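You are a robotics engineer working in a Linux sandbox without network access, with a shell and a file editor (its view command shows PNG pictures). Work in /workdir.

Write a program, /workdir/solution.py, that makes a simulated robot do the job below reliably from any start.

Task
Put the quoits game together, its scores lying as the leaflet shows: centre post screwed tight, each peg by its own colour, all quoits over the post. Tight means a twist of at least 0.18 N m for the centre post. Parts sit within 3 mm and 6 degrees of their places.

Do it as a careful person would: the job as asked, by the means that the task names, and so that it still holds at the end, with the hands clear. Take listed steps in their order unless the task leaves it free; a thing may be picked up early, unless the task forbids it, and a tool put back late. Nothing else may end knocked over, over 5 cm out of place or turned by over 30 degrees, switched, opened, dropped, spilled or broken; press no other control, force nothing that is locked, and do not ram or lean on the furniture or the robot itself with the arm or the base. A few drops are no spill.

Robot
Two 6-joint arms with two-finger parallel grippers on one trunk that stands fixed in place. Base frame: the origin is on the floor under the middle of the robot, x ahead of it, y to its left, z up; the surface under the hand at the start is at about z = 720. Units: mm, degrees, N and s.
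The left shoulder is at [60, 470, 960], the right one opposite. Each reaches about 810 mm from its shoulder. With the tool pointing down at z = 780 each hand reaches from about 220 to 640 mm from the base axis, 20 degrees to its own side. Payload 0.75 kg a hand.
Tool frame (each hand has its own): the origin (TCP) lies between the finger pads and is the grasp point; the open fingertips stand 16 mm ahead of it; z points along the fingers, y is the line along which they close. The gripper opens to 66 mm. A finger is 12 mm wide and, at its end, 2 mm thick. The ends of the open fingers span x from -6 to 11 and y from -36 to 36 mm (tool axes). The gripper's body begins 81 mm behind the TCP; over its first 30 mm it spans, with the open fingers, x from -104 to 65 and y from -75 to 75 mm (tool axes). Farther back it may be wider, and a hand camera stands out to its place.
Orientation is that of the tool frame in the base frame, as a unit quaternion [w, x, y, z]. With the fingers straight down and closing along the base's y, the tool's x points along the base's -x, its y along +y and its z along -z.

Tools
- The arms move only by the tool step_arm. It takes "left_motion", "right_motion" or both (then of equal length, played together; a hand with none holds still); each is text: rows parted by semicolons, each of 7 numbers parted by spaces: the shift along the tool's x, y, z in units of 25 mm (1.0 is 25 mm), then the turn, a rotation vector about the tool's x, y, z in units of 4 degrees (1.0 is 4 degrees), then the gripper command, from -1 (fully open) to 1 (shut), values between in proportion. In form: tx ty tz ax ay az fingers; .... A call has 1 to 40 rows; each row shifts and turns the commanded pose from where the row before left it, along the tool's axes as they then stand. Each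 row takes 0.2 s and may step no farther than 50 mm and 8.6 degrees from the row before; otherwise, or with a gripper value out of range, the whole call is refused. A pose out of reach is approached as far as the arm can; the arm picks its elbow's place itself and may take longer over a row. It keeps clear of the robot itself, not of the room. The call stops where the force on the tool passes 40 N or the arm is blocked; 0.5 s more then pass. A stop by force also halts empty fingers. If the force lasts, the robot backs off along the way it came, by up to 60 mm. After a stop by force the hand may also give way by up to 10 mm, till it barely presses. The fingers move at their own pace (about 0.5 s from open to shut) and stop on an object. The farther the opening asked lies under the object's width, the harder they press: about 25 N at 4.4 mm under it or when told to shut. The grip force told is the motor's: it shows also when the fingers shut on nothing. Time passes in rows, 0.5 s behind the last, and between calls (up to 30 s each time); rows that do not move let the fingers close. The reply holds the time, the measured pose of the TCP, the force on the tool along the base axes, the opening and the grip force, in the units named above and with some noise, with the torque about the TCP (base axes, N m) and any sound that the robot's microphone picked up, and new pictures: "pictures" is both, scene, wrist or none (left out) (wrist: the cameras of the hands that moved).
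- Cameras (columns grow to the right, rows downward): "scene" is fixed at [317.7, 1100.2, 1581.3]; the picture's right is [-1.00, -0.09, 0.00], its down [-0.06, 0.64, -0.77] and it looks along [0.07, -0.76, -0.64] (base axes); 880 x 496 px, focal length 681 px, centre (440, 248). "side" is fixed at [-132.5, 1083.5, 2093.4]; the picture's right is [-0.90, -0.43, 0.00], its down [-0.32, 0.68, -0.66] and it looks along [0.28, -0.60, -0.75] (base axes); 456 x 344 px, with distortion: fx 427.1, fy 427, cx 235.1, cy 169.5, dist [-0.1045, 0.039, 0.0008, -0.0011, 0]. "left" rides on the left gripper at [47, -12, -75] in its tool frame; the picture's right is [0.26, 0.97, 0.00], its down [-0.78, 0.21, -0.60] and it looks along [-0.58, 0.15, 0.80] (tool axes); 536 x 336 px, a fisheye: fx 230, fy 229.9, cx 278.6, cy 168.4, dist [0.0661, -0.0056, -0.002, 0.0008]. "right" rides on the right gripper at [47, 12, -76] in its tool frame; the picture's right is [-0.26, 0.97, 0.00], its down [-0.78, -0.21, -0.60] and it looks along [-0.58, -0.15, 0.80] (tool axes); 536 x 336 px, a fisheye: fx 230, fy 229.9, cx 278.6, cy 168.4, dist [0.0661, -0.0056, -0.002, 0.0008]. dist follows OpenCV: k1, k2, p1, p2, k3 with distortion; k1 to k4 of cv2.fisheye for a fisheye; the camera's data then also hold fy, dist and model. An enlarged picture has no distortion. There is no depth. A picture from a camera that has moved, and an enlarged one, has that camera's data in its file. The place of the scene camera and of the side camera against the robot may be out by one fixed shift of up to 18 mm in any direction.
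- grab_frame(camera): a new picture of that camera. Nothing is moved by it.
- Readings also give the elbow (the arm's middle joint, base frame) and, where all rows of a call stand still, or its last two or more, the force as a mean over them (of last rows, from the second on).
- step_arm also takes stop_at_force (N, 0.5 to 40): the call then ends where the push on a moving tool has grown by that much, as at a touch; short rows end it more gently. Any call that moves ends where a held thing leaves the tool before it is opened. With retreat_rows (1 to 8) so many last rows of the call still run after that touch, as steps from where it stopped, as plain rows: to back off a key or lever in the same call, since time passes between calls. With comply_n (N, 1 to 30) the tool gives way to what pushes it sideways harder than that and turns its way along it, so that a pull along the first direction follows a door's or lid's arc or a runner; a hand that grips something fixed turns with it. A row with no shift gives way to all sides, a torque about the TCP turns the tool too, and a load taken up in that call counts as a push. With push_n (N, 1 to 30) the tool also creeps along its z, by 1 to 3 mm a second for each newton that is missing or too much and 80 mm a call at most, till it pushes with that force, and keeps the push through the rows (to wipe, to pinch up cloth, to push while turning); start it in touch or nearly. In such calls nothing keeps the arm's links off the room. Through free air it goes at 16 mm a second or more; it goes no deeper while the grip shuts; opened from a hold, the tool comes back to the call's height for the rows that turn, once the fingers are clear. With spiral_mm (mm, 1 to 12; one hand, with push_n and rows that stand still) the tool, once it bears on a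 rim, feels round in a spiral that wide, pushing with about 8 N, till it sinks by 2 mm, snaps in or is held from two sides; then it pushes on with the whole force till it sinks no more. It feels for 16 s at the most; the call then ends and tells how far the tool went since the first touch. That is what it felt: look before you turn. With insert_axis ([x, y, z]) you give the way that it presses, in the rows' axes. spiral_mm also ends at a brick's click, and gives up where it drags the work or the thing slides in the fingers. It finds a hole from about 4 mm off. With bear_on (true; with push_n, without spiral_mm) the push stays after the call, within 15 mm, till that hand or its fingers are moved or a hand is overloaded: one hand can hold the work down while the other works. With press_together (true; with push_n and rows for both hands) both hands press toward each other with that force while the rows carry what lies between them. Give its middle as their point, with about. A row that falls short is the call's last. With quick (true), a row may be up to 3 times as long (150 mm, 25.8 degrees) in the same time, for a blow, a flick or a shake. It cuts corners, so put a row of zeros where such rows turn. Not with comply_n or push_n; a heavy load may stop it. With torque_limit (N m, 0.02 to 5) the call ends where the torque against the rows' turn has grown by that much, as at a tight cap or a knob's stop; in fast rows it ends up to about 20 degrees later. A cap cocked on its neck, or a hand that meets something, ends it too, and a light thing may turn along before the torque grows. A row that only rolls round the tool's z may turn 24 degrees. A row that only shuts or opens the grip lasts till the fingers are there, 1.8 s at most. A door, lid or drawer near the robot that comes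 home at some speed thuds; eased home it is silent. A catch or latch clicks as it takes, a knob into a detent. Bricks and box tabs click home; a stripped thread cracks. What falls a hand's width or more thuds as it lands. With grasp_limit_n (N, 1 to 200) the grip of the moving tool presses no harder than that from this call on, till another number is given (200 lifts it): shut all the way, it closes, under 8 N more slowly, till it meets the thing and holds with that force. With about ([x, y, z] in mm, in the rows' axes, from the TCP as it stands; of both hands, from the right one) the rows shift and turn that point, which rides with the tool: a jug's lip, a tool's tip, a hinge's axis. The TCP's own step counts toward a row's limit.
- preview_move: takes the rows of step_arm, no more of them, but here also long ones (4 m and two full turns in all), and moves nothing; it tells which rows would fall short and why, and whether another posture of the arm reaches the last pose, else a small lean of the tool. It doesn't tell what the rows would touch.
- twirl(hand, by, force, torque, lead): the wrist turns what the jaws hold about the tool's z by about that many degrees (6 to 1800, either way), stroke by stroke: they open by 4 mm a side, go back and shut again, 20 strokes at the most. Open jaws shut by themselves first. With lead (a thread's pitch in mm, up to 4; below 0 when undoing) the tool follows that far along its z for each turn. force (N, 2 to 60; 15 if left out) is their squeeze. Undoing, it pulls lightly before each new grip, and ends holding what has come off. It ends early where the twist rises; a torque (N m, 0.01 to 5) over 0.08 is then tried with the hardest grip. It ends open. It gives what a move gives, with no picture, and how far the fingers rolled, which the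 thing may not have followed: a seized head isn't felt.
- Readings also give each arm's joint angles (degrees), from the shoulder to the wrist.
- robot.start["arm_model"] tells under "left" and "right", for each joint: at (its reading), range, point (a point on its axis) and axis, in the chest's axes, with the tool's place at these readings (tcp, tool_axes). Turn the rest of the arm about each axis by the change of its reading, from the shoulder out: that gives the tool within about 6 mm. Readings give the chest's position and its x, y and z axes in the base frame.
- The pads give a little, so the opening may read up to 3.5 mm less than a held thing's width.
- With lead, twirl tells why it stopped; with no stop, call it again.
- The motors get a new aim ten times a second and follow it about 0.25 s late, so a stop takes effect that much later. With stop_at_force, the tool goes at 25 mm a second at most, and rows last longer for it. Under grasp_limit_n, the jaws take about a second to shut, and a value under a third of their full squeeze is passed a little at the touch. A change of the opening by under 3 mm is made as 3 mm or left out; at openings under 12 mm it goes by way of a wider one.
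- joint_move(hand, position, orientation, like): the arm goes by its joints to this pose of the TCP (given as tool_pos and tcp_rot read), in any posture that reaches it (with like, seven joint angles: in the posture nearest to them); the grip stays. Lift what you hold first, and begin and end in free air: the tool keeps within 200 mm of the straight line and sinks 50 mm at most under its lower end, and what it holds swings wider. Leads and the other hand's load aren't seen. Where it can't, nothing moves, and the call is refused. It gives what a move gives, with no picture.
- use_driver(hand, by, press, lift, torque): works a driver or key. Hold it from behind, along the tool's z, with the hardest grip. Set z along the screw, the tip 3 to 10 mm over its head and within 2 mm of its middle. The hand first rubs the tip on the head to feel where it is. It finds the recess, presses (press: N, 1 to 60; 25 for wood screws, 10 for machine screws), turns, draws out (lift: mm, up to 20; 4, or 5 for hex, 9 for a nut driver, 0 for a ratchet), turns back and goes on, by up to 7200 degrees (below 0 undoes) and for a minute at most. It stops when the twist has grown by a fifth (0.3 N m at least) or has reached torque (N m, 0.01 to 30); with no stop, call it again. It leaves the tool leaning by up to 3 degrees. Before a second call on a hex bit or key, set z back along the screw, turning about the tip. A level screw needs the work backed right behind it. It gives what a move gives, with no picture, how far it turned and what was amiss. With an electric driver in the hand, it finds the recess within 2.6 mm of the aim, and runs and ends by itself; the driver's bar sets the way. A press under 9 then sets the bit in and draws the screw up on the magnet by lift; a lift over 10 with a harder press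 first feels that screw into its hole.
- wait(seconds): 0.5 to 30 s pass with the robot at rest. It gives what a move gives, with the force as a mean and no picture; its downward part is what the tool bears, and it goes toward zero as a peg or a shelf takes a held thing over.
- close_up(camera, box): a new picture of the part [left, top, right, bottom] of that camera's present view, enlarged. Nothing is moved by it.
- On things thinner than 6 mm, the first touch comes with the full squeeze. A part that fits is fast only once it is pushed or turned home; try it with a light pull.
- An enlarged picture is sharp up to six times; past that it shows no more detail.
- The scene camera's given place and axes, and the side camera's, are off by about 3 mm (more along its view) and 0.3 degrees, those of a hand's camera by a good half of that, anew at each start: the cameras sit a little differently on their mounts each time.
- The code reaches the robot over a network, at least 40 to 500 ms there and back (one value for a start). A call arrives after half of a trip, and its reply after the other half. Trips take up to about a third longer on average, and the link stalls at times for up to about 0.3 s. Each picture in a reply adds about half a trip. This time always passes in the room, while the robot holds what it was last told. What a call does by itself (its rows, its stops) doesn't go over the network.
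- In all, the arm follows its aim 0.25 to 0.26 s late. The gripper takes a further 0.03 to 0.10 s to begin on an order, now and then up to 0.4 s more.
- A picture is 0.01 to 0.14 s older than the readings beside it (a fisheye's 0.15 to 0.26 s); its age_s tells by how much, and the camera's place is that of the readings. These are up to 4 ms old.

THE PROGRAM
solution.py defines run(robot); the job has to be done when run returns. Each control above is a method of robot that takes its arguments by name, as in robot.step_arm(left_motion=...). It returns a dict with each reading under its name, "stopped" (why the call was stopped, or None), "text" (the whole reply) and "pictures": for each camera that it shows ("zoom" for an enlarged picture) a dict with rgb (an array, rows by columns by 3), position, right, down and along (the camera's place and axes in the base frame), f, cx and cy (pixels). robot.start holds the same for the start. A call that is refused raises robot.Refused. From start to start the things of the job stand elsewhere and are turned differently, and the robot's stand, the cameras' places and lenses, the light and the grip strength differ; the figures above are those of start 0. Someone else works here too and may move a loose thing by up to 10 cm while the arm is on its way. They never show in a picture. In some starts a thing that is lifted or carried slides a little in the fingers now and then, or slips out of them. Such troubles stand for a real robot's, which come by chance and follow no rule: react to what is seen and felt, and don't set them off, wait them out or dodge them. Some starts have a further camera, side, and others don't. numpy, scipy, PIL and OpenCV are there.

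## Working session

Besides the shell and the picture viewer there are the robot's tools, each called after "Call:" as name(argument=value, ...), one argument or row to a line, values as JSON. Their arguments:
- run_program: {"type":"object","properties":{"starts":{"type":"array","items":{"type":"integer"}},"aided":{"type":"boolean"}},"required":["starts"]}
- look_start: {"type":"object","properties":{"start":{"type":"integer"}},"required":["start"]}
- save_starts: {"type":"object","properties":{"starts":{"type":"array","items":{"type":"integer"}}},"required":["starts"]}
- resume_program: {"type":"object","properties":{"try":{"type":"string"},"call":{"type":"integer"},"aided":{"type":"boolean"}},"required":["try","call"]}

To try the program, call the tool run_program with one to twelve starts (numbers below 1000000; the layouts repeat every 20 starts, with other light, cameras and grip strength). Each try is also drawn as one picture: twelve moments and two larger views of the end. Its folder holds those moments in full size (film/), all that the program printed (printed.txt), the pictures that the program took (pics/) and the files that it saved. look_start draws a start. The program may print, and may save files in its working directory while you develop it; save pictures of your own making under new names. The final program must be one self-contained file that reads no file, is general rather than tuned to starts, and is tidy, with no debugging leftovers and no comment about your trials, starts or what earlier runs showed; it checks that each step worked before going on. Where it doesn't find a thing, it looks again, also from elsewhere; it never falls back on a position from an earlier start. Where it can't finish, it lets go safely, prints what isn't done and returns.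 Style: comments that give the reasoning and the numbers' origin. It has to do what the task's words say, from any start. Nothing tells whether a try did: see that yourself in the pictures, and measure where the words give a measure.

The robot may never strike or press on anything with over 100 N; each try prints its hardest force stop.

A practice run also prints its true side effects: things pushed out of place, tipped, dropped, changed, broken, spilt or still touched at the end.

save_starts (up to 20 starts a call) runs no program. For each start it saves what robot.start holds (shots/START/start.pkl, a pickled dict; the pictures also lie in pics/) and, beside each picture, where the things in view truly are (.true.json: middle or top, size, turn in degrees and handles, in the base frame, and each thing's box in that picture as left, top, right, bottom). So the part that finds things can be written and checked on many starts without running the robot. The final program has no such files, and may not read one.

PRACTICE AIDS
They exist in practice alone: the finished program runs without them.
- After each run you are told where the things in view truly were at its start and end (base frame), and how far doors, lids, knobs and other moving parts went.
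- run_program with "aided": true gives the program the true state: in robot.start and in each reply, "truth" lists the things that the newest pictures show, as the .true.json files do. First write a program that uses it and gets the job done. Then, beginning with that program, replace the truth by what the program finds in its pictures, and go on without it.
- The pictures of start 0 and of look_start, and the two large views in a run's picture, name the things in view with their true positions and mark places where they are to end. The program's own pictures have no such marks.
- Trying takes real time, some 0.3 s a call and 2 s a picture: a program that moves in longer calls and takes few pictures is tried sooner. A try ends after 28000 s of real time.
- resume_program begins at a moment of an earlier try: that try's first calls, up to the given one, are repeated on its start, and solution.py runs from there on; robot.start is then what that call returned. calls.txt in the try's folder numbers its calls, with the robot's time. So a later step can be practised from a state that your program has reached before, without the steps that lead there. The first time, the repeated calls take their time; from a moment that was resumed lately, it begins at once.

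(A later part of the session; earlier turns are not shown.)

```bash
cd /workdir; cat parts/p3*
```

```text
# ---------------------------------------------------------------------------------------------
# Reading a hand camera's picture.
# ---------------------------------------------------------------------------------------------

def ramp(value, zero, one):
    return np.clip((value - zero) / (one - zero), 0, 1)


def sample(image, pixels):
    """Bilinear look-up at any array of pixels; zero outside the picture."""
    flat = pixels.reshape(-1, 2).astype(np.float32)
    rows = len(flat) // 4096 + 1  # cv2.remap takes at most 32767 a side
    grid = np.resize(flat, (rows, min(len(flat) + 1, 4096), 2))
    values = cv2.remap(image, grid, None, cv2.INTER_LINEAR, borderMode=cv2.BORDER_CONSTANT)
    return values.reshape(-1, *image.shape[2:])[:len(flat)].reshape(pixels.shape[:-1] + image.shape[2:])


def blocked(eye, points, planes, margin):
    """Which sight lines from eye to the points pass through a convex solid grown by margin."""
    start = planes[:, :3] @ eye + planes[:, 3] - margin
    rate = (points - eye) @ planes[:, :3].T
    crossing = -start / np.where(abs(rate) < 1e-9, 1e-9, rate)
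    enter = np.where(rate < 0, crossing, 0).max(1)
    leave = np.where(rate >= 0, crossing, 1).min(1)
    return np.maximum(enter, 0) < np.minimum(leave, 1)


def camera_pose(data):
    u, _, v = np.linalg.svd(np.column_stack([data["right"], data["down"], data["along"]]))
    return pose(u @ v, data["position"])


# A shape's pose in the camera's frame, the picture's normal equations (H, g) for a twist of that
# pose, the number of edge samples in view, and the share of them that fit.
Fit = collections.namedtuple("Fit", "pose H g in_view quality")


class Picture:
    """One picture, with a map for each colour of the kit and a map of where it shows the room."""

    TABLE_TINT = np.array([-0.14, 0.08])  # log(R/G), log(B/G) of the table under neutral light

    def __init__(self, data):
        self.focal = np.array([data["f"], data.get("fy", data["f"])])
        self.centre = np.array([data["cx"], data["cy"]]) - 0.5
        self.fisheye = data["dist"] if data.get("model") == "fisheye" else None
        self.image = cv2.GaussianBlur(data["rgb"].astype(np.float32), (0, 0), 0.8)
        self.clear = np.ones(self.image.shape[:2], np.float32)

    def project(self, points):
        z = points[..., 2]
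        if self.fisheye is None:
            gain = 1 / np.maximum(z, 1e-3)
        else:
            r = np.hypot(points[..., 0], points[..., 1]) + 1e-9
            angle = np.arctan2(r, z)
            a2, k = np.minimum(angle ** 2, 2.0), self.fisheye
            gain = angle * (1 + a2 * (k[0] + a2 * (k[1] + a2 * (k[2] + a2 * k[3])))) / r
        return points[..., :2] * gain[..., None] * self.focal + self.centre

    def rays(self, pixels):
        flat = (pixels - self.centre) / self.focal
        if self.fisheye is None:
            return unit(np.concatenate([flat, np.ones_like(flat[..., :1])], -1))
        angles = np.linspace(0, 1.4, 200)
        radii = (self.project(np.column_stack([np.sin(angles), 0 * angles, np.cos(angles)]))[:, 0]
                 - self.centre[0]) / self.focal[0]
        angle = np.interp(np.linalg.norm(flat, axis=-1, keepdims=True), radii, angles)
        return np.concatenate([unit(flat) * np.sin(angle), np.cos(angle)], -1)

    def mask(self, tool, fingers):
        """Marks the fingers (tool: their frame in the camera's) and the lens's black rim."""
        height, width = self.clear.shape
        grid = np.stack(np.meshgrid(np.arange(1.5, width, 4), np.arange(1.5, height, 4)), -1)
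        rays = self.rays(grid).reshape(-1, 3)
        hidden = rays[:, 2] < np.cos(np.radians(62))
        for planes in fingers:
            hidden |= blocked(inv(tool)[:3, 3], apply(inv(tool), rays * 200), planes, 0.8)
        small = (~hidden).reshape(grid.shape[:2]).astype(np.float32)
        self.clear = cv2.erode(cv2.resize(small, (width, height)), np.ones((3, 3)), borderValue=0)

    def classify(self, tint):
        """Makes the colour maps and returns the table's tint, from which they all are counted:
        that takes out the camera's colour cast. The limits lie midway between the kit's colours."""
        logs = np.log(cv2.GaussianBlur(self.image, (0, 0), 0.7) + 6)
        chroma = logs[..., [0, 2]] - logs[..., [1]]
        light = self.image.max(2)
        some = chroma[::4, ::4][(self.clear[::4, ::4] > 0.9) & (light[::4, ::4] > 60)]
        for _ in range(5):
            near = some[np.linalg.norm(some - tint, axis=1) < 0.11]
            if len(near) > 300:
                tint = np.clip(np.median(near, axis=0), self.TABLE_TINT - 0.14, self.TABLE_TINT + 0.14)
        a, b = np.moveaxis(chroma - tint, 2, 0)
        glare, white = ramp(light, 215, 250), ramp(self.image.min(2), 215, 238)
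        warm = ramp(a - b + 0.24 * glare, 0.44, 0.60) * (1 - white)  # colours pale as they clip
        maps = {
            "table": ramp(np.hypot(a, b), 0.19, 0.11) * ramp(light, 35, 55) * (1 - white),
            "paper": np.maximum(ramp(a - b, 0.12, 0.22) * ramp(a - b, 0.62, 0.5) * ramp(light, 85, 115), white),
            "wood": warm * ramp(a + 0.1 * glare, 0.05, 0.15) * ramp(a, 0.75, 0.6) * ramp(b, -0.95, -0.75),
            "post": warm * ramp(a, 0.40, 0.50) * ramp(a, 1.0, 0.85) * ramp(b, -0.9, -0.75),
            "red": ramp(a, 0.60, 0.76),
            "blue": ramp(b - a, 0.22, 0.36),
            "green": ramp(a, -0.1, -0.22) * ramp(b, -0.2, -0.35),
            "yellow": ramp(b + 0.6 * a, -0.42, -0.54) * ramp(a, -0.1, 0.05),
        }
        self.maps = [maps[kind].astype(np.float32) for kind in KINDS[:-2]]
        self.grey = self.image.mean(2) + 4
        return tint

    def contrast(self, kind, inside, outside):
        """How well pairs of pixels show an edge of that kind between them, from 0 to 1."""
        if kind < len(self.maps):
            return sample(self.maps[kind], inside) * (1 - sample(self.maps[kind], outside))
        ratio = (sample(self.grey, inside) + 1) / (sample(self.grey, outside) + 1)
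        return ramp(ratio, 1.04, 1.16) if KINDS[kind] == "lighter" else ramp(ratio, 0.85, 0.65)

    def agreement(self, shape, M, moves, gap):
        """How well the shape at M (in the camera's frame), shifted by each of the moves, lies on
        its colours, tested gap mm to both sides of its edges. Each colour counts alike, so that
        the labels tell the bars' ends apart. Hidden edges count as a quarter."""
        points, _, across, _, kinds = shape.edges(inv(M)[:3, 3])
        total, groups = np.zeros(len(moves)), [k for k in set(kinds) if k < len(self.maps)]
        for kind in groups:
            chosen = np.flatnonzero(kinds == kind)
            chosen = chosen[::len(chosen) // 40 + 1]
            inside, outside = (self.project(apply(M, points[chosen] + d * across[chosen]) + moves[:, None])
                               for d in (gap, -gap))
            known = sample(self.clear, inside) * sample(self.clear, outside)
            total += (known * self.contrast(kind, inside, outside) + (1 - known) * 0.25).mean(1)
        return total / max(len(groups), 1)

    def trace(self, shape, M, reach, visible):
        """Seeks each edge of the shape at M up to reach pixels to its sides. Returns the kinds of
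        the samples in view and, for those found: point, pixel, normal in the picture and kind."""
        points, along, across, twins, kinds = shape.edges(inv(M)[:3, 3])
        pixels = self.project(apply(M, points))
        tangent = unit(self.project(apply(M, points + 0.3 * along)) - pixels)
        normal = tangent[:, ::-1] * (1, -1)
        normal *= np.sign(((self.project(apply(M, points + 0.3 * across)) - pixels) * normal).sum(1))[:, None]
        apart = abs(((self.project(apply(M, points + twins)) - pixels) * normal).sum(1))
        keep = np.flatnonzero(((apart == 0) | (apart > 3.5)) & visible(points, pixels))
        keep = keep[np.unique(pixels[keep] // 2, axis=0, return_index=True)[1]]  # closer ones tell nothing new
        if not len(keep):
            return kinds[keep], points[keep], pixels[keep], normal[keep], kinds[keep]
        points, pixels, tangent, normal, kinds = (v[keep] for v in (points, pixels, tangent, normal, kinds))
        steps = np.arange(-reach - 1, reach + 1.01, 0.5)
        across_edge = pixels[:, None] + steps[:, None] * normal[:, None]
        profile = sum(sample(self.image, across_edge + d * tangent[:, None]) for d in (-1, 0, 1)) / 3
        slope = np.linalg.norm(profile[:, 2:] - profile[:, :-2], axis=2)
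        before, here, after = slope[:, :-2], slope[:, 1:-1], slope[:, 2:]
        merit = here * (here >= before) * (here > after) * (here > 5) * np.exp(-0.5 * (steps[2:-2] / (reach + 1)) ** 2)
        for kind in set(kinds):  # 2.5 px from an edge even a soft lens shows the true colour
            rows = kinds == kind
            at, side = across_edge[rows, 2:-2], 2.5 * normal[rows, None]
            # Gloss can wash out a paint's colour, so there any edge will do for want of a better.
            least = 0.2 if KINDS[kind] in COLOURS + ("post",) else 0.0
            merit[rows] *= np.maximum(ramp(self.contrast(kind, at + side, at - side), 0.2, 0.6), least)
        best = np.arange(len(merit)), merit.argmax(1)
        bend = np.minimum(before[best] - 2 * here[best] + after[best], -1e-6)
        offset = steps[2:-2][best[1]] + 0.25 * (before[best] - after[best]) / bend
        found = merit[best] > 0
        return kinds, points[found], (pixels + offset[:, None] * normal)[found], normal[found], kinds[found]

    def fit(self, shape, M, spread, visible, reaches):
        """Refines the pose M, known with the covariance spread, on the picture's edges.

        Each kind of edge may be displaced as a whole (blur and glare do that). A sample is taken
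        to be good to 0.5 px, several times its noise, as neighbours share their errors."""
        guess, bias, n = M, np.zeros(len(KINDS)), len(KINDS)
        prior = np.zeros((6 + n, 6 + n))
        prior[:6, :6], prior[6:, 6:] = np.linalg.inv(spread), np.eye(n) / 0.35 ** 2
        nudges = [twist(0.01 * e) for e in np.eye(6)]
        for reach in reaches:
            in_view, points, pixels, normal, kinds = self.trace(shape, M, reach, visible)
            if len(points) < 12:
                return Fit(M, None, None, len(in_view), 0.0)
            rough = shape.roughness * self.focal[0] / np.linalg.norm(apply(M, points), axis=1)
            for limit in reach / np.array([2.0, 3.0, 4.0]):
                base, *moved = [((self.project(apply(T, points)) - pixels) * normal).sum(1)
                                for T in [M] + [M @ nudge for nudge in nudges]]
                J = np.column_stack([(m - base) / 0.01 for m in moved] + [np.eye(n)[kinds]])
                miss = base + bias[kinds]
                weight = 1 / (1 + miss ** 2 / (limit ** 2 + rough ** 2)) ** 2 / (0.5 ** 2 + rough ** 2)
                H, g = J.T @ (J * weight[:, None]), J.T @ (weight * miss)
                step = -np.linalg.solve(H + prior, g + prior @ np.concatenate([untwist(inv(guess) @ M), bias]))
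                M, bias = M @ twist(step[:6]), bias + step[6:]
        g = g + H @ step
        mix = H[:6, 6:] @ np.linalg.inv(H[6:, 6:] + prior[6:, 6:])
        # Labels and holes get an equal say: a bar shifted along itself still fits its long edges.
        # Creases show only in some light and get none.
        due, met = np.bincount(in_view, minlength=n), np.bincount(kinds[abs(miss) < 0.9 + rough], minlength=n)
        say = np.minimum(due, 24) * (np.arange(n) != KINDS.index("lighter"))
        return Fit(M, H[:6, :6] - mix @ H[6:, :6], g[:6] - mix @ (g[6:] + prior[6:, 6:] @ bias),
                   len(in_view), say @ (met / np.maximum(due, 1)) / max(say.sum(), 1))

    def blobs(self, kind, least=12):
        """Rays to the middles of the patches of one colour, the largest first."""
        patches = ((self.maps[KINDS.index(kind)] * self.clear) > 0.5).astype(np.uint8)
        patches = cv2.morphologyEx(patches, cv2.MORPH_OPEN, np.ones((3, 3)))
        _, _, stats, middles = cv2.connectedComponentsWithStats(patches)
        order = [i for i in np.argsort(-stats[:, cv2.CC_STAT_AREA]) if i and stats[i, cv2.CC_STAT_AREA] >= least]
        return self.rays(middles[order])
```

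```bash
cd /workdir; cat parts/p4*
```

```text
# ---------------------------------------------------------------------------------------------
# What is where. The joint readings are off by degrees and the parts fit within a millimetre, so
# one Kalman filter estimates the arms' errors, the cameras' mounts and all things' poses from the
# hand cameras' pictures. Hand and target are then known relative to each other.
# ---------------------------------------------------------------------------------------------

TABLE_HEIGHT = 720.0
# Standard deviations (x, y, z, then turns about them) of a pose ...
ANYWHERE = (40, 40, 0.3, 0.2, 0.2, 20)        # ... that lies flat on the table
NUDGED = (3, 3, 0.3, 0.2, 0.2, 2)             # ... that was just set down or worked on
IN_HAND = (1.5, 0.4, 1.5, 1.0, 3.0, 1.0)      # ... in the fingers, which fix y and the turns about x and z
PICTURE_FLOOR = (0.15, 0.15, 0.2, 0.1, 0.1, 0.06)  # ... from the best picture, as shapes are inexact
GATE = 45.0  # chi-square, 6 degrees of freedom: beyond this a thing is taken to have moved


class Filter:
    def __init__(self):
        self.x, self.P = np.zeros(0), np.zeros((0, 0))

    def claim(self, sigmas):
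        """Adds unknowns and returns their slice."""
        slot = slice(len(self.x), len(self.x) + len(sigmas))
        self.x, self.P = np.pad(self.x, (0, len(sigmas))), np.pad(self.P, (0, len(sigmas)))
        self.P[slot, slot] = np.diag(np.square(sigmas))
        return slot

    def carry(self, slot, J):
        """The slot's new errors are J times all the old errors."""
        F = np.eye(len(self.x))
        F[slot] = J
        self.P = F @ self.P @ F.T

    def update(self, measure, noise):
        """Iterated update; measure() gives a residual and its Jacobian. False if it fails the gate."""
        before = self.x
        for _ in range(3):
            residual, A = measure()
            innovation = A @ (self.x - before) - residual
            weights = np.linalg.inv(A @ self.P @ A.T + noise)
            gain = self.P @ A.T @ weights
            self.x = before + gain @ innovation
        if innovation @ weights @ innovation > GATE:
            self.x = before
            return False
        keep = np.eye(len(before)) - gain @ A
        self.P = keep @ self.P @ keep.T + gain @ noise @ gain.T
        return True


class Frame:
    """A pose relative to a parent frame, with six unknowns of the filter for its error."""

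    def __init__(self, kalman, parent, local, sigmas):
        self.kalman, self.parent, self.nominal, self.slot = kalman, parent, local, kalman.claim(sigmas)

    @property
    def local(self):
        return self.nominal @ twist(self.kalman.x[self.slot])

    @property
    def pose(self):
        return self.parent.pose @ self.local if self.parent else self.local

    def jacobian(self):
        """The twist of this frame for each of the filter's unknowns."""
        J = adjoint(inv(self.local)) @ self.parent.jacobian() if self.parent else np.zeros((6, len(self.kalman.x)))
        J[:, self.slot] += np.eye(6)
        return J

    def seen_from(self, other):
        """This frame's pose in the other, and the Jacobian of that."""
        M = inv(other.pose) @ self.pose
        return M, self.jacobian() - adjoint(inv(M)) @ other.jacobian()


class Tool:
    """A hand's true tool frame: the read joint angles, plus fixed offsets, plus a part that
    changes with posture (sag, play in the gears) and is forgotten over about 40 degrees."""

    OFFSETS = np.array([2.0, 1.5, 1.5, 3.0, 3.0, 5.0])
    WANDER = np.array([0.12, 0.15, 0.15, 0.3, 0.25, 0.3])

    def __init__(self, kalman, kinematics, read):
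        self.kalman, self.kinematics, self.q = kalman, kinematics, kinematics.inverse(read)
        self.offsets, self.wander = kalman.claim(self.OFFSETS), kalman.claim(self.WANDER)

    @property
    def error(self):
        return self.kalman.x[self.offsets] + self.kalman.x[self.wander]

    @property
    def pose(self):
        return self.kinematics.forward(self.q + self.error)

    def jacobian(self):
        back, J = inv(self.pose), np.zeros((6, len(self.kalman.x)))
        columns = [untwist(back @ self.kinematics.forward(self.q + self.error + 0.01 * e)) / 0.01 for e in np.eye(6)]
        J[:, self.offsets] = J[:, self.wander] = np.transpose(columns)
        return J

    def moved(self, read):
        q = self.kinematics.inverse(read)
        kept = np.exp(-np.linalg.norm(q - self.q) / 40)
        self.q, kalman = q, self.kalman
        kalman.x[self.wander] *= kept
        kalman.carry(self.wander, kept * np.eye(len(kalman.x))[self.wander])
        kalman.P[self.wander, self.wander] += np.diag((1 - kept ** 2) * self.WANDER ** 2)

    def strained(self):
        """Pressing takes up the play in the gears, which the readings don't show."""
        self.kalman.P[self.wander, self.wander] += np.diag(4 * self.WANDER ** 2)


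class Thing(Frame):
    """stances are the poses in which it can rest on the table, at x = y = 0."""

    def __init__(self, kalman, name, shape, stances):
        super().__init__(kalman, None, np.eye(4), np.zeros(6))
        self.name, self.shape, self.stances = name, shape, stances
        self.wooden = KINDS.index("wood") in shape.samples[:, 18]
        self.seen = None     # the last view that showed it
        self.misses = 0      # pictures in a row that should have shown it here and didn't

    @property
    def known(self):
        return self.parent is not None

    def lineage(self):
        return [self] + (self.parent.lineage() if isinstance(self.parent, Thing) else [])

    def upright(self):
        return self.shape.round and self.pose[2, 2] > 0.7

    def rivals(self):
        """Other poses that may be the true one where the expected one fits poorly: slid and
        swung between the fingertips, or for a lying pin the other way round."""
        if isinstance(self.parent, Tool):
            pivot = shift(*PAD)
            return [pivot @ pose(ry(swing), (x, 0, z)) @ inv(pivot) @ self.local for swing in range(-24, 25, 6)
                    for x, z in ((0, 0), (0, 6), (0, -6), (0, 12), (6, 0), (-6, 0))]
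        return [self.reversed(self.local)] if self.shape.round and abs(self.pose[2, 2]) < 0.5 else []

    def reversed(self, local):
        middle = shift(*self.shape.marks[0][1])
        return local @ middle @ pose(rx(180)) @ inv(middle)

    def resting(self):
        """The stance nearest to how it lies now."""
        return max(self.stances, key=lambda stance: stance[2, :3] @ self.pose[2, :3])

    def spread(self, sigmas, local):
        """Covariance of a twist of the pose local, from deviations along its parent's axes."""
        held = isinstance(self.parent, Tool)  # then it turns about the TCP, else about itself
        A = adjoint(inv(local) if held else pose(local[:3, :3].T)) * sigmas
        A[5] *= not self.shape.round
        return A @ A.T + 1e-6 * np.eye(6)

    def put(self, parent, local, sigmas):
        self.parent, self.nominal, self.misses = parent, local, 0
        self.kalman.x[self.slot] = 0
        self.kalman.carry(self.slot, 0)
        self.loosen(sigmas)

    def loosen(self, sigmas):
        self.kalman.P[self.slot, self.slot] += self.spread(sigmas, self.local)


class View:
    """A picture, the frame of the camera that took it, and the things that may hide others."""

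    def __init__(self, picture, camera, things):
        self.picture, self.camera, self.things = picture, camera, things

    def visibility(self, thing, M):
        """A test for points of a thing that is at about M: in the open, and hidden by no other?"""
        T, eye = self.camera.pose @ M, self.camera.pose[:3, 3]
        others = []
        for other in self.things:
            if other.known and other is not thing and not other.misses:
                # What is mounted on the thing goes wherever the thing is tried.
                place = T @ inv(thing.pose) @ other.pose if thing in other.lineage() else other.pose
                others.append((inv(place), other))

        def visible(points, pixels):
            shown = sample(self.picture.clear, pixels) > 0.9
            ends = apply(T, points)
            for back, other in others:
                # An edge is not hidden by what it rests on, but wood doesn't show before wood.
                beyond, shape = 150 if thing.wooden and other.wooden else -5, other.shape
                start, stop = apply(back, eye), apply(back, ends + beyond * unit(ends - eye))
                near = np.linalg.norm(np.cross(unit(stop - start), shape.middle - start), axis=1) < shape.size + 2
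                rows = np.flatnonzero(shown & near)
                for planes in shape.solids if len(rows) else ():
                    shown[rows] &= ~blocked(start, stop[rows], planes, 1.2)
            return shown
        return visible

    def fit(self, thing, M, spread):
        """Fits the thing's edges, seeking as far as spread lets them stray (3 sigma) in the picture."""
        stray = np.sqrt(np.trace(spread[:3, :3]) + np.trace(spread[3:, 3:]) * np.radians(thing.shape.size) ** 2)
        reach = 2 + 3 * stray * self.picture.focal[0] / np.linalg.norm(apply(M, thing.shape.middle))
        reaches = [r for r in (12, 7, 4) if r < 1.4 * reach] + [2.5, 2]
        return self.picture.fit(thing.shape, M, spread, self.visibility(thing, M), reaches)


class World:
    def __init__(self):
        self.kalman = kalman = Filter()
        self.table = Frame(kalman, None, shift(z=TABLE_HEIGHT), (0, 0, 2, 0.05, 0.05, 0))
        flat = [np.eye(4)]
        self.lower = Thing(kalman, "lower bar", bar_shape(True, ("red", "blue")), flat)
        self.upper = Thing(kalman, "upper bar", bar_shape(False, ("yellow", "green")), flat)
        self.post = Thing(kalman, "centre post", post_shape(), [pose(ry(90), POST_RADIUS * UP)])
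        in_rack = shift(z=RACK_FLOOR)
        self.pegs = {c: Thing(kalman, c + " peg", peg_shape(c), [in_rack]) for c in COLOURS}
        self.quoits = [Thing(kalman, "quoit %d" % n, ring_shape(), [shift(z=ROPE_RADIUS)]) for n in (1, 2, 3)]
        self.rack = Thing(kalman, "rack", rack_shape(), flat)
        self.leaflet = Thing(kalman, "leaflet", leaflet_shape(), flat)
        self.kit = [self.lower, self.upper, *self.pegs.values(), self.post, *self.quoits]
        self.things = self.kit + [self.rack, self.leaflet]

    def absorb(self, frame, camera, fit):
        """Updates the filter with a fitted pose of the frame."""
        strength, axes = np.linalg.eigh(fit.H)
        root, axes = np.sqrt(strength[strength > 1e-4]), axes[:, strength > 1e-4]
        L = root[:, None] * axes.T

        def measure():
            M, J = frame.seen_from(camera)
            return L @ untwist(inv(fit.pose) @ M) + axes.T @ fit.g / root, L @ J
        return self.kalman.update(measure, np.eye(len(L)) + (L * np.square(PICTURE_FLOOR)) @ L.T)

    def track(self, thing, view):
        """Refines a thing that is where it should be. True if so, False if it plainly isn't there,
        None if the picture doesn't show enough of that place."""
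        M, J = thing.seen_from(view.camera)
        sight = apply(thing.pose, thing.shape.middle) - view.camera.pose[:3, 3]
        if np.linalg.norm(sight) > 150 and unit(sight)[2] > -0.45:  # far off and seen edge-on
            return None
        spread = J @ self.kalman.P @ J.T + np.diag(np.square(NUDGED)) / 25
        fit = view.fit(thing, M, spread)
        if fit.in_view < 24:
            return None
        if fit.quality < 0.92:
            fits = [view.fit(thing, M @ inv(thing.local) @ rival, spread + thing.spread(IN_HAND, rival))
                    for rival in thing.rivals()]
            best = max([fit] + [other for other in fits if other.in_view > 0.6 * fit.in_view], key=lambda f: f.quality)
            if best.quality > max(0.8, fit.quality + 0.06):
                held = isinstance(thing.parent, Tool)
                sigmas = 2 * np.array(IN_HAND) if held else ANYWHERE
                return self.relocate(thing, thing.parent, thing.local @ inv(M) @ best.pose, sigmas, view, best)
        if fit.quality > 0.6 and self.absorb(thing, view.camera, fit):
            return True
        return False if fit.in_view > 45 else None

    def relocate(self, thing, parent, local, sigmas, view, fit):
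        """Forgets where the thing was and takes it to be where it was fitted, if that can be."""
        before = thing.parent, thing.nominal, thing.misses, self.kalman.x.copy(), self.kalman.P.copy()
        thing.put(parent, local, sigmas)
        if self.absorb(thing, view.camera, fit):
            return True
        thing.parent, thing.nominal, thing.misses, self.kalman.x, self.kalman.P = before
        return False

    def guesses(self, thing, view):
        """Resting poses, in the table's frame, that put the thing on patches of its colours."""
        picture, eye = view.picture, inv(self.table.pose) @ view.camera.pose
        grid = np.array(list(itertools.product((-6, 0, 6), (-6, 0, 6), (0,))))
        scored = []
        for (kind, mark), stance in itertools.product(thing.shape.marks, thing.stances):
            upright = thing.shape.round and stance[2, 2] > 0.9
            moves = np.vstack([grid, 2 * grid, grid / 2]) if upright else grid
            for ray in picture.blobs(kind)[:12 if upright else 4] @ eye[:3, :3].T:
                if ray[2] > -0.4:  # flatter than 24 degrees: too far off for a fit
                    continue
                spot = eye[:3, 3] + ray * (apply(stance, mark)[2] - eye[2, 3]) / ray[2]
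                tries = []
                for yaw in [0] if upright else range(0, 360, 12 if thing.shape.round else 4):
                    T = pose(rz(yaw)) @ stance
                    T[:3, 3] += spot - apply(T, mark)
                    scores = picture.agreement(thing.shape, inv(eye) @ T, moves @ eye[:3, :3], 4.0)
                    tries.append((scores.max(), shift(*moves[scores.argmax()]) @ T))
                scored.append(max(tries, key=lambda pair: pair[0]))
        return [T for score, T in sorted(scored, key=lambda pair: -pair[0]) if score > 0.4][:5]

    def search(self, thing, view):
        """Seeks a thing anywhere on the table in this picture, and moves it there if found."""
        table, J = self.table.seen_from(view.camera)
        twins = [t for t in self.quoits if thing in self.quoits and t is not thing and t.known and not t.misses]
        found = []
        for local in self.guesses(thing, view):
            lying = thing.shape.round and local[2, 2] < 0.5  # then either end may be the dome
            for option in [local] + [thing.reversed(local)] * bool(lying):
                A = adjoint(inv(option)) @ J
                spread = A @ self.kalman.P @ A.T + thing.spread((4, 4, 0.3, 0.2, 0.2, 4), option)
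                fit = view.fit(thing, table @ option, spread)
                T = view.camera.pose @ fit.pose
                if (fit.in_view > 30 and fit.quality > 0.65 and self.within_reach(T)
                        and all(distance(T, t.pose) > RING_RADIUS for t in twins)):
                    found.append((fit.quality * min(fit.in_view, 80), fit, option))
        if not found:
            return False
        _, fit, local = max(found, key=lambda entry: entry[0])
        if thing.known and not thing.shape.round and self.absorb(thing, view.camera, fit):
            return True  # it was the camera's place that was off
        return self.relocate(thing, self.table, local, ANYWHERE, view, fit)

    @staticmethod
    def within_reach(T):
        """Rules out like things on other tables: no arm gets farther out than this."""
        return 120 < T[0, 3] < 900 and abs(T[1, 3]) < 720

    def take_in(self, view):
        """Learns what a picture tells. Large things come first, as they best steady the camera."""
        for thing in self.kit + [self.rack]:
            there = self.track(thing, view) if thing.known else None
            lost = not thing.known or (thing.parent is self.table and (there is False or thing.misses))
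            if not there and lost and thing is not self.rack and self.search(thing, view):
                there = True
            if there:
                thing.seen, thing.misses = view, 0
            elif there is False:
                thing.misses += 1
        for one, other in itertools.combinations(self.quoits, 2):
            if one.parent is other.parent is self.table and distance(one.pose, other.pose) < RING_RADIUS:
                other.parent = None  # the same quoit, found twice

    def fit_rack(self):
        """The rack lies centred under its row of pegs."""
        feet = np.array([peg.local[:3, 3] for peg in self.pegs.values()]) * (1, 1, 0)
        row = np.linalg.svd(feet - feet.mean(0))[2][0]
        self.rack.put(self.table, pose(rz(heading(row)), feet.mean(0)), NUDGED)

    def fit_leaflet(self, views):
        """Finds the leaflet, which faces the robot from behind the kit: first on a coarse grid,
        then on finer ones. views holds pairs of a picture and its camera's pose."""
        best, spans = np.array([640.0, 100.0, 0.0]), np.array([240.0, 420.0, 24.0])
        for step in (12.0, 4.0, 1.5):
            xs, ys, yaws = (np.arange(-span, span + 1e-6, size) + middle for middle, span, size
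                            in zip(best, spans, (step, step, step / 3)))
            spots, middle = np.array(list(itertools.product(xs, ys, [0]))), np.array([*best[:2], 0])
            scores = np.array([sum(picture.agreement(self.leaflet.shape, inv(eye) @ self.table.pose @ pose(rz(yaw), middle),
                                                     (spots - middle) @ eye[:3, :3], step + 2) for picture, eye in views)
                               for yaw in yaws])
            turn, spot = np.unravel_index(scores.argmax(), scores.shape)
            best, spans = np.array([*spots[spot, :2], yaws[turn]]), 1.5 * np.array([step, step, step / 3])
        self.leaflet.put(self.table, pose(rz(best[2]), (*best[:2], 0)), NUDGED)
        return scores.max() / len(views)

    def clearance(self, points, ignore=()):
        """Least distance of the points from the known things, counted up to 60 mm."""
        least = 60.0
        for thing in self.things:
            if thing.known and thing not in ignore:
                near = apply(inv(thing.pose), points)
                near = near[np.linalg.norm(near - thing.shape.middle, axis=1) < thing.shape.size + least]
                for planes in thing.shape.solids if len(near) else ():
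                    least = min(least, (near @ planes[:, :3].T + planes[:, 3]).max(1).min())
        return least
```

```bash
cd /workdir; cat parts/p5* parts/p6*
```

```text
# ---------------------------------------------------------------------------------------------
# One arm: moving it to true poses, gripping, and looking with its camera.
# ---------------------------------------------------------------------------------------------

class Setback(Exception):
    """A step did not go as planned; look again and start it anew."""


class Arm:
    PLATFORM_X, PLATFORM_Z = 184.0, 860.0  # the controller keeps the gripper out of this corner
    COLUMN = 125.0                         # and this far from the axis of the arm's own base
    # Each joint is a spring with friction; both were read off its lag behind the command.
    STIFFNESS = np.array([0.75, 4.6, 4.0, 0.18, 0.65, 0.18])  # N m for each degree
    FRICTION = np.array([0.3, 0.55, 0.35, 0.2, 0.1, 0.25])    # degrees by which it trails

    def __init__(self, robot, world, hand):
        start = robot.start
        self.robot, self.world, self.hand = robot, world, hand
        self.kinematics = Kinematics(start["arm_model"][hand], np.array(start["chest position"]))
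        self.command = self.read_pose(start)
        self.sag = np.zeros(6)         # commanded less read joint angles, were there no friction
        self.opening = self.width = FULL_OPENING  # as ordered, and as read
        self.tint, self.parked = Picture.TABLE_TINT, False
        self.mount = inv(self.command) @ camera_pose(start["pictures"][hand])
        self.tool = Tool(world.kalman, self.kinematics, self.command)
        self.camera = Frame(world.kalman, self.tool, self.mount, (2.5, 2.5, 2.5, 0.2, 0.2, 0.2))
        self.fingers = Frame(world.kalman, self.tool, np.eye(4), np.zeros(6))

    def read_pose(self, reply):
        return pose(Rotation.from_quat(np.roll(reply[self.hand + "_tcp_rot"], -1)).as_matrix(),
                    reply[self.hand + "_tool_pos"])

    @property
    def pose(self):
        return self.tool.pose

    @property
    def held(self):
        return next((thing for thing in self.world.kit if thing.parent is self.tool), None)

    # Looking

    def find_fingers(self, data):
        """The camera sits a few mm off its nominal mount; the fingertips in its picture tell how."""
        picture = Picture(data)
        picture.classify(self.tint)
        M, J = self.fingers.seen_from(self.camera)
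        fit = picture.fit(gripper_shape(round(self.width)), M, J @ self.world.kalman.P @ J.T + 0.01 * np.eye(6),
                          lambda points, _: np.ones(len(points), bool), (9, 4, 2, 2))
        return fit.quality > 0.7 and self.world.absorb(self.fingers, self.camera, fit)

    def look(self, data=None):
        data = data or self.robot.grab_frame(camera=self.hand)["pictures"][self.hand]
        self.tool.moved(camera_pose(data) @ inv(self.mount))
        picture = Picture(data)
        picture.mask(inv(self.camera.local), gripper_shape(round(self.width)).solids[:4])
        self.tint = picture.classify(self.tint)
        view = View(picture, self.camera, self.world.things)
        self.world.take_in(view)
        return view

    # Calls to the robot

    def note(self, reply):
        self.reply, self.width, self.parked = reply, reply[self.hand + "_width"], False
        self.tool.moved(self.read_pose(reply))
        return reply

    def play(self, path, **options):
        """Runs commanded joint angles as rows. Returns why the robot stopped early, or None."""
        grip = 1 - 2 * self.opening / FULL_OPENING
        for first in range(0, len(path), 40):
            rows = []
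            for q in path[first:first + 40]:
                T = self.kinematics.forward(q)
                rows.append(" ".join("%.6f" % v for v in (*untwist(inv(self.command) @ T) / np.repeat([25, 4], 3), grip)))
                self.command = T
            reply = self.note(self.robot.step_arm(**{self.hand + "_motion": "; ".join(rows)}, **options))
            if reply["stopped"] or "push_n" in options:
                self.command = self.read_pose(reply)  # the controller starts anew from where the tool is
            if reply["stopped"]:
                return reply["stopped"]
        return None

    def run(self, path):
        """A move through free air. The joints that moved in its last rows show their sag."""
        stopped = self.play(path)
        if stopped:
            raise Setback("the %s arm stopped: %s" % (self.hand, stopped))
        went = path[-1] - path[max(0, len(path) - 6)]
        sag = self.aim - self.tool.q - np.sign(went) * self.FRICTION
        self.sag = np.where(abs(went) > 2 * self.FRICTION + 0.3, sag, np.clip(self.sag, *(self.aim - self.tool.q + np.outer((-1, 1), self.FRICTION))))

    @property
    def aim(self):
        return self.kinematics.inverse(self.command)

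    def set_fingers(self, opening, **options):
        self.opening = opening
        self.play([self.aim] * 4, **options)

    # Paths, as lists of true joint angles

    def joints(self, T):
        return self.kinematics.inverse(T, spare=4.0)

    @staticmethod
    def rows(A, B, stride):
        """Rows needed from A to B: stride mm each, and turns well within the 8.6 degrees allowed."""
        return max(distance(A, B) / stride, np.linalg.norm(rotvec(A[:3, :3].T @ B[:3, :3])) / 7)

    def line(self, A, B, stride):
        n, move = int(self.rows(A, B, stride)) + 1, untwist(inv(A) @ B)
        return [self.joints(A @ twist(move * k / n)) for k in range(1, n + 1)]

    def arc(self, a, b, stride):
        """Straight in joint space, which keeps off the joints' limits."""
        poses = [self.kinematics.forward(q) for q in np.linspace(a, b, 9)]
        n = int(8 * max(self.rows(A, B, stride) for A, B in zip(poses, poses[1:]))) + 1
        return list(np.linspace(a, b, n + 1)[1:])

    def commands(self, path, way=0.0):
        """What to command for true joint angles, with each joint going that way (-1 to 1)."""
        return [q - self.tool.error + self.sag + way * self.FRICTION for q in path]

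    def cloud(self, opening, load=None):
        """Points on the gripper and on its load (a thing and its pose), in the tool frame."""
        points = gripper_shape(round(opening)).cloud
        return np.vstack([points, apply(load[1], load[0].shape.cloud)]) if load else points

    def in_range(self, T, reserve=8.0):
        return 170 < np.linalg.norm(self.kinematics.wrist(T)) < self.kinematics.stretch - reserve

    def reaches(self, T, reserve=8.0):
        """Can the arm take this pose, with some mm and degrees in reserve for corrections?"""
        k = self.kinematics
        if not self.in_range(T, reserve):
            return False
        q = k.inverse(T) - self.tool.error
        if (q < k.low + reserve).any() or (q > k.high - reserve).any() or q[4] < 15:  # a straight wrist is singular
            return False
        return self.off_body(q, reserve / 2)

    def off_body(self, read, margin):
        points = apply(self.kinematics.forward(read), gripper_shape(FULL_OPENING).cloud)
        return not (((points[:, 0] < self.PLATFORM_X + margin) & (points[:, 2] < self.PLATFORM_Z + margin)).any()
                    or np.linalg.norm((points - self.kinematics.shoulder)[:, :2], axis=1).min() < self.COLUMN + margin)

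    def room(self, path, points):
        """Least clearance along a path, from the things, the table and the platform."""
        least, table = 60.0, self.world.table.pose[2, 3]
        for q in path:
            read = q - self.tool.error
            if not (self.off_body(read, 0) and (self.kinematics.low < read).all() and (read < self.kinematics.high).all()):
                return -1.0
            there = apply(self.kinematics.forward(q), points)
            least = min(least, there[:, 2].min() - table, self.world.clearance(there, [self.held]))
        return least

    def travel(self, goal, opening=None):
        """Goes up, across and down to the goal, as low as leaves 25 mm of room on the way across."""
        held, start = self.held, self.pose
        points = self.cloud(max(self.width, opening or 0), held and (held, held.local))
        routes = []
        for height in (0, 840, 880, 920, 960, 1000, 1050):
            A, B = (shift(z=max(0, height - T[2, 3])) @ T for T in (start, goal))
            rise, fall = self.line(start, A, 20), self.line(B, goal, 20)
            a, b = self.joints(A), self.joints(B)
            # The TCP goes straight, or else the arm folds in on the way to get round the leaflet.
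            straight = [self.joints(pose(self.kinematics.forward(a + s * (b - a))[:3, :3], (A + s * (B - A))[:3, 3]))
                        for s in (1 / 3, 2 / 3)]
            for via in (straight, [], [(a + b) / 2 + (0, -25, 30, 0, 0, 0)]):
                corners = [a, *via, b]
                across = [q for one, other in zip(corners, corners[1:]) for q in self.arc(one, other, 32)]
                room = self.room([a] + across, points)
                routes.append((room, rise, across, fall))
                if room > 25:
                    break
            if room > 25:
                break
        room, rise, across, fall = max(routes, key=lambda route: route[0])
        if room < 5:
            raise Setback("no clear way for the %s arm" % self.hand)
        opening = self.opening if opening is None else opening
        if opening != self.opening:
            self.run(self.commands(rise))
            self.opening, rise = opening, []
        # A repeated row at each corner lets the arm, which trails by a row, get there.
        self.run(self.commands(rise + rise[-1:] + across + across[-1:] + fall + fall[-1:]))

    def error(self, goal, point):
        """How far the tool is from the goal: mm at a point of the tool frame, and degrees."""
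        T = self.pose
        return apply(goal, point) - apply(T, point), rotvec(goal[:3, :3] @ T[:3, :3].T)

    def settle(self, goal, point, tolerance):
        """Brings the tool to goal(), looking anew each time. Every joint arrives going the way it
        will go in the descent that follows, so that its friction is already taken up. The joints
        stick and slip by about 0.1 degree, so the approach is repeated, with the mean sag so far,
        till one lands well."""
        sags = []
        for attempt in range(9):
            T = goal()
            offset, turn = self.error(T, point)
            allowed = tolerance * (1 + attempt / 8)
            if sags and np.linalg.norm(offset * (1, 1, 0.3)) < allowed and np.linalg.norm(turn) < 0.3 + allowed / 2:
                break
            if np.linalg.norm(offset) > 30 or np.linalg.norm(turn) > 12:
                raise Setback("the target is no longer under the hand")
            way = np.where(self.joints(shift(z=-20) @ T) > self.joints(T) - 0.01, 1.0, -1.0)
            aim, back = self.commands([self.joints(T)], way)[0], way * (2 * self.FRICTION + 0.9)
            self.run(self.arc(self.aim, aim - back, 20) + [aim - back * (k / 6) ** 2 for k in range(6, -1, -1)] + [aim])
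            sags.append(aim - self.tool.q - way * self.FRICTION)
            self.sag = np.mean(sags, axis=0)
            self.look()

    def straight(self, goal, stride):
        """Commands for a short straight move. A joint that hardly has to turn is left at ease."""
        path = self.line(self.pose, goal, stride)
        return self.commands(path + path[-1:], np.clip((path[-1] - self.joints(self.pose)) / 0.4, -1, 1))

    def slide(self, goal, stride=8.0):
        self.run(self.straight(goal, stride))

    def give(self, force, point):
        """Degrees by which the joints give when a point of the tool frame presses down with that force."""
        heights = [apply(self.kinematics.forward(self.tool.q + self.tool.error + 0.01 * e), point)[2] for e in np.eye(6)]
        levers = (apply(self.pose, point)[2] - np.array(heights)) / np.radians(0.01) / 1000
        return force * levers / self.STIFFNESS
# ---------------------------------------------------------------------------------------------
# Choosing an arm, a grip and a place.
# ---------------------------------------------------------------------------------------------

# tool: the tool's pose in the thing's frame. opening: of the fingers before and after the hold.
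Grip = collections.namedtuple("Grip", "cost tool opening")
Move = collections.namedtuple("Move", "arm grip place")


def low_grip(point, yaw, lean, floor):
    """A tool pose with its pads over the point and its lowest corner at the height floor."""
    R = looking_down(yaw, lean)
    tips = [(x, 0, FINGERTIP) for x in FINGER_AT_TIP[:2]]
    return pose(R, (*(point - R @ PAD)[:2], floor - (tips @ R.T)[:, 2].min()))


def lean_cost(lean):
    return (lean / 15) ** 2


class Planner:
    def __init__(self, world, arms):
        self.world, self.arms = world, arms
        self.area = None   # axes and two corners of the part of the table that is known to be there
        self.site = None   # the lower bar's pose in the finished game, in the table's frame

    def grips(self, thing, T, purpose):
        """Ways to hold the thing when it is at T, the most sure-footed first."""
        world, floor, options = self.world, self.world.table.pose[2, 3], []
        if thing in (world.lower, world.upper):
            # 44 mm from the middle the fingers just clear the other bar; for a mere carry the
            # upper bar is best held at its balance point.
            spots = (-44, 44, -60, 60) if purpose == "fit" else (-36, 36, -60, 60, *[0] * (thing is world.upper))
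            for spot, flip, lean in itertools.product(spots, (0, 180), (0, 12, -12, 24, -24, 36)):
                tool = low_grip(apply(T, (spot, 0, 0)), heading(T[:, 0]) + flip, lean, floor + 5)
                options.append((lean_cost(lean) + (spot / 30) ** 2, tool, 62))
        elif thing in world.quoits:
            for yaw, lean in itertools.product(range(0, 360, 15), (0, 15, -15, 30, -30)):
                options.append((lean_cost(lean), low_grip(T[:3, 3], yaw, lean, floor + 1.0), 35))
        else:
            radius, length = (POST_RADIUS, POST_LENGTH) if thing is world.post else (PEG_RADIUS, PEG_LENGTH)
            if T[2, 2] > 0.7:
                leans = (0,) if purpose == "screw" else (0, 10, -10, 20, 30)
                for yaw, lean in itertools.product(range(0, 360, 15), leans):
                    R = looking_down(yaw, lean)
                    tool = pose(R, apply(T, (84 if thing is world.post else 42) * UP) - R @ (PAD * (purpose != "screw", 1, 1)))
                    options.append((lean_cost(lean), tool, 2 * radius + 18))
            else:
                # To stand a pin up, the hand leans toward its foot and ends leaning the other way.
                ways = ([(180, 40), (180, 30), (0, -28), (180, 20), (0, -20)] if purpose == "stand"
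                        else itertools.product((0, 180), (0, 15, -15, 30)))
                spot = length - radius - 16 if purpose == "stand" else length / 2
                for flip, lean in ways:
                    tool = low_grip(apply(T, spot * UP), heading(T[:, 2]) + flip, lean, floor + 3)
                    options.append((lean_cost(45 * (purpose == "stand") - abs(lean)), tool, 2 * radius + 22))
        return sorted((Grip(cost, inv(T) @ tool, opening) for cost, tool, opening in options), key=lambda g: g.cost)

    def strain(self, arm, T, opening, ignore, hover):
        """A cost for working at the tool pose T and hover mm above it; None where it can't be done."""
        if not (arm.reaches(T) and arm.reaches(shift(z=hover) @ T, 4.0)):
            return None
        points = apply(T, arm.cloud(opening))
        body = points[apply(inv(T), points)[:, 2] < -40]
        room = min(self.world.clearance(np.vstack([points, points + hover * UP]), ignore),
                   body[:, 2].min() - self.world.table.pose[2, 3])
        if room < 4:
            return None
        k = arm.kinematics
        q = k.inverse(T)
        # A stretched arm is stiff along itself and sags; a wound-up wrist has no roll to spare.
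        return (3 * ramp(room, 20, 4) + 3 * ramp(np.linalg.norm(k.wrist(T)), k.stretch - 50, k.stretch - 8)
                + (q[5] / 150) ** 2 + 2 * ramp(q[4], 40, 15))

    def direct(self, thing, T, places, purpose, ignore=(), arms=None):
        """The best single move of a thing at T to one of the places, and its cost."""
        best = np.inf, None
        for grip, arm in itertools.product(self.grips(thing, T, purpose), arms or self.arms):
            if grip.cost + 0.7 >= best[0]:  # no later grip can be much better
                break
            spots = [place for place in places if arm.in_range(place @ grip.tool)]
            pick = self.strain(arm, T @ grip.tool, grip.opening, [thing], 35) if spots else None
            for place in spots if pick is not None and grip.cost + pick < best[0] else ():
                put = self.strain(arm, place @ grip.tool, grip.opening, [thing, *ignore], 45)
                if put is not None and grip.cost + pick + put < best[0]:
                    best = grip.cost + pick + put, Move(arm, grip, place)
        return best

    def relayed(self, thing, places, purpose, ignore=()):
        """The next move toward one of the places: straight there, or else to a spot on the table
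        from where another grip or the other arm gets it there."""
        cost, move = self.direct(thing, thing.pose, places, purpose, ignore)
        best, found = (cost, move), 0
        if cost > 9:  # as bad as handling it twice
            between = (thing.pose[:3, 3] + places[0][:3, 3]) / 2
            for variants in self.spots(thing, thing.resting(), between)[:40]:
                for T in variants[:1] if thing.upright() else variants:
                    first, move = self.direct(thing, thing.pose, variants if thing.upright() else [T], "carry")
                    total = first + 5 + (self.direct(thing, T, places, purpose, ignore)[0] if move else np.inf)
                    found += total < np.inf
                    if total < best[0]:
                        best = total, move
                if found > 8:
                    break
        return best[1]

    def mark_area(self):
        """The table reaches at least as far as the things that were found on it, and its edges
        run square to the leaflet and the rack."""
        world = self.world
        axes = rz(np.mean([heading(world.leaflet.local[:, 0]), heading(world.rack.local[:, 0]) % 180 - 90]))[:2, :2]
        feet = np.vstack([apply(t.pose, t.shape.cloud)[:, :2] for t in world.things if t.known])
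        self.area = axes, (feet @ axes).min(0), (feet @ axes).max(0)

    def on_table(self, points):
        axes, low, high = self.area
        return ((low < points[:, :2] @ axes) & (points[:, :2] @ axes < high)).all()

    def cross_lines(self, T):
        """Points along the middle lines of both bars, for a lower bar at T."""
        along = np.linspace(-BAR_HALF + 10, BAR_HALF - 10, 14)[:, None]
        return apply(T, np.vstack([along * (1, 0, 0), along * (0, 1, 0)]) + 12 * UP)

    def gap_to_cross(self, T, points):
        return np.linalg.norm(self.cross_lines(T)[:, None, :2] - points[:, :2], axis=2).min() - BAR_WIDTH / 2

    def in_the_way(self, T, moving):
        """The loose things that a cross at T would come too near."""
        world = self.world
        loose = [world.post, *world.quoits] + [world.upper] * moving
        return [t for t in loose if t.parent is world.table and self.gap_to_cross(T, apply(t.pose, t.shape.cloud)) < 14]

    def spots(self, thing, stance, near):
        """Free places on the table, the nearest to a point first; each a list of turned variants."""
        world, found = self.world, []
        site = world.lower.pose if world.upper.parent is world.lower else self.site
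        grid = np.array(list(itertools.product(range(270, 640, 30), range(-330, 520, 30), [0])))
        upright = thing.shape.round and stance[2, 2] > 0.7
        for point in grid[np.argsort(np.linalg.norm((grid - near)[:, :2], axis=1))]:
            variants = []
            for yaw in range(0, 360, 30):
                T = pose(rz(yaw)) @ stance
                T = world.table.pose @ shift(*(point - apply(T, thing.shape.middle) * (1, 1, 0))) @ T
                points = apply(T, thing.shape.cloud[::3])
                if (upright and variants) or (
                        self.on_table(points) and world.clearance(points, [thing]) > 24
                        and (site is None or thing is world.lower or self.gap_to_cross(site, points) > 24)):
                    variants.append(T)
                elif upright:
                    break
            found += [variants] * bool(variants)
            if len(found) >= 60:
                break
        return found

    def sites(self):
        """Poses for the lower bar, the best first. The arm by the rack must reach all four holes
        with its fingers down, and the other arm should get to the post with the quoits."""
        world = self.world
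        near, far = sorted((arm.kinematics for arm in self.arms),
                           key=lambda k: np.linalg.norm(k.shoulder - world.rack.pose[:3, 3]))
        loose = [t for t in world.kit if t not in world.pegs.values()]
        grid = itertools.product(range(320, 580, 20), range(-60, 340, 20), range(0, 90, 15))
        rated = []
        for T in [world.lower.pose] + [world.table.pose @ pose(rz(yaw), (x, y, 0)) for x, y, yaw in grid]:
            moving = bool(distance(T, world.lower.pose) > 0)
            holes = apply(T, [(HOLE_AT, 0, 0), (-HOLE_AT, 0, 0), (0, HOLE_AT, 0), (0, -HOLE_AT, 0)])
            farthest = np.linalg.norm((holes - near.shoulder)[:, :2], axis=1).max()
            if farthest > near.stretch + 10 or holes[:, 0].min() < 250 or not self.on_table(holes):
                continue
            room = world.clearance(self.cross_lines(T), loose) - BAR_WIDTH / 2
            if room < 15:
                continue
            across = np.linalg.norm((T[:3, 3] - far.shoulder)[:2])
            cost = (3 * moving + 8 * ramp(farthest, near.stretch - 60, near.stretch + 10)
                    + 4 * ramp(holes[:, 0].min(), 285, 250) + 4 * ramp(room, 38, 15)
                    + 5 * ramp(across, far.stretch + 10, far.stretch + 80) + 2 * len(self.in_the_way(T, moving)))
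            rated.append((cost, moving, T))
        return sorted(rated, key=lambda entry: entry[0])
```

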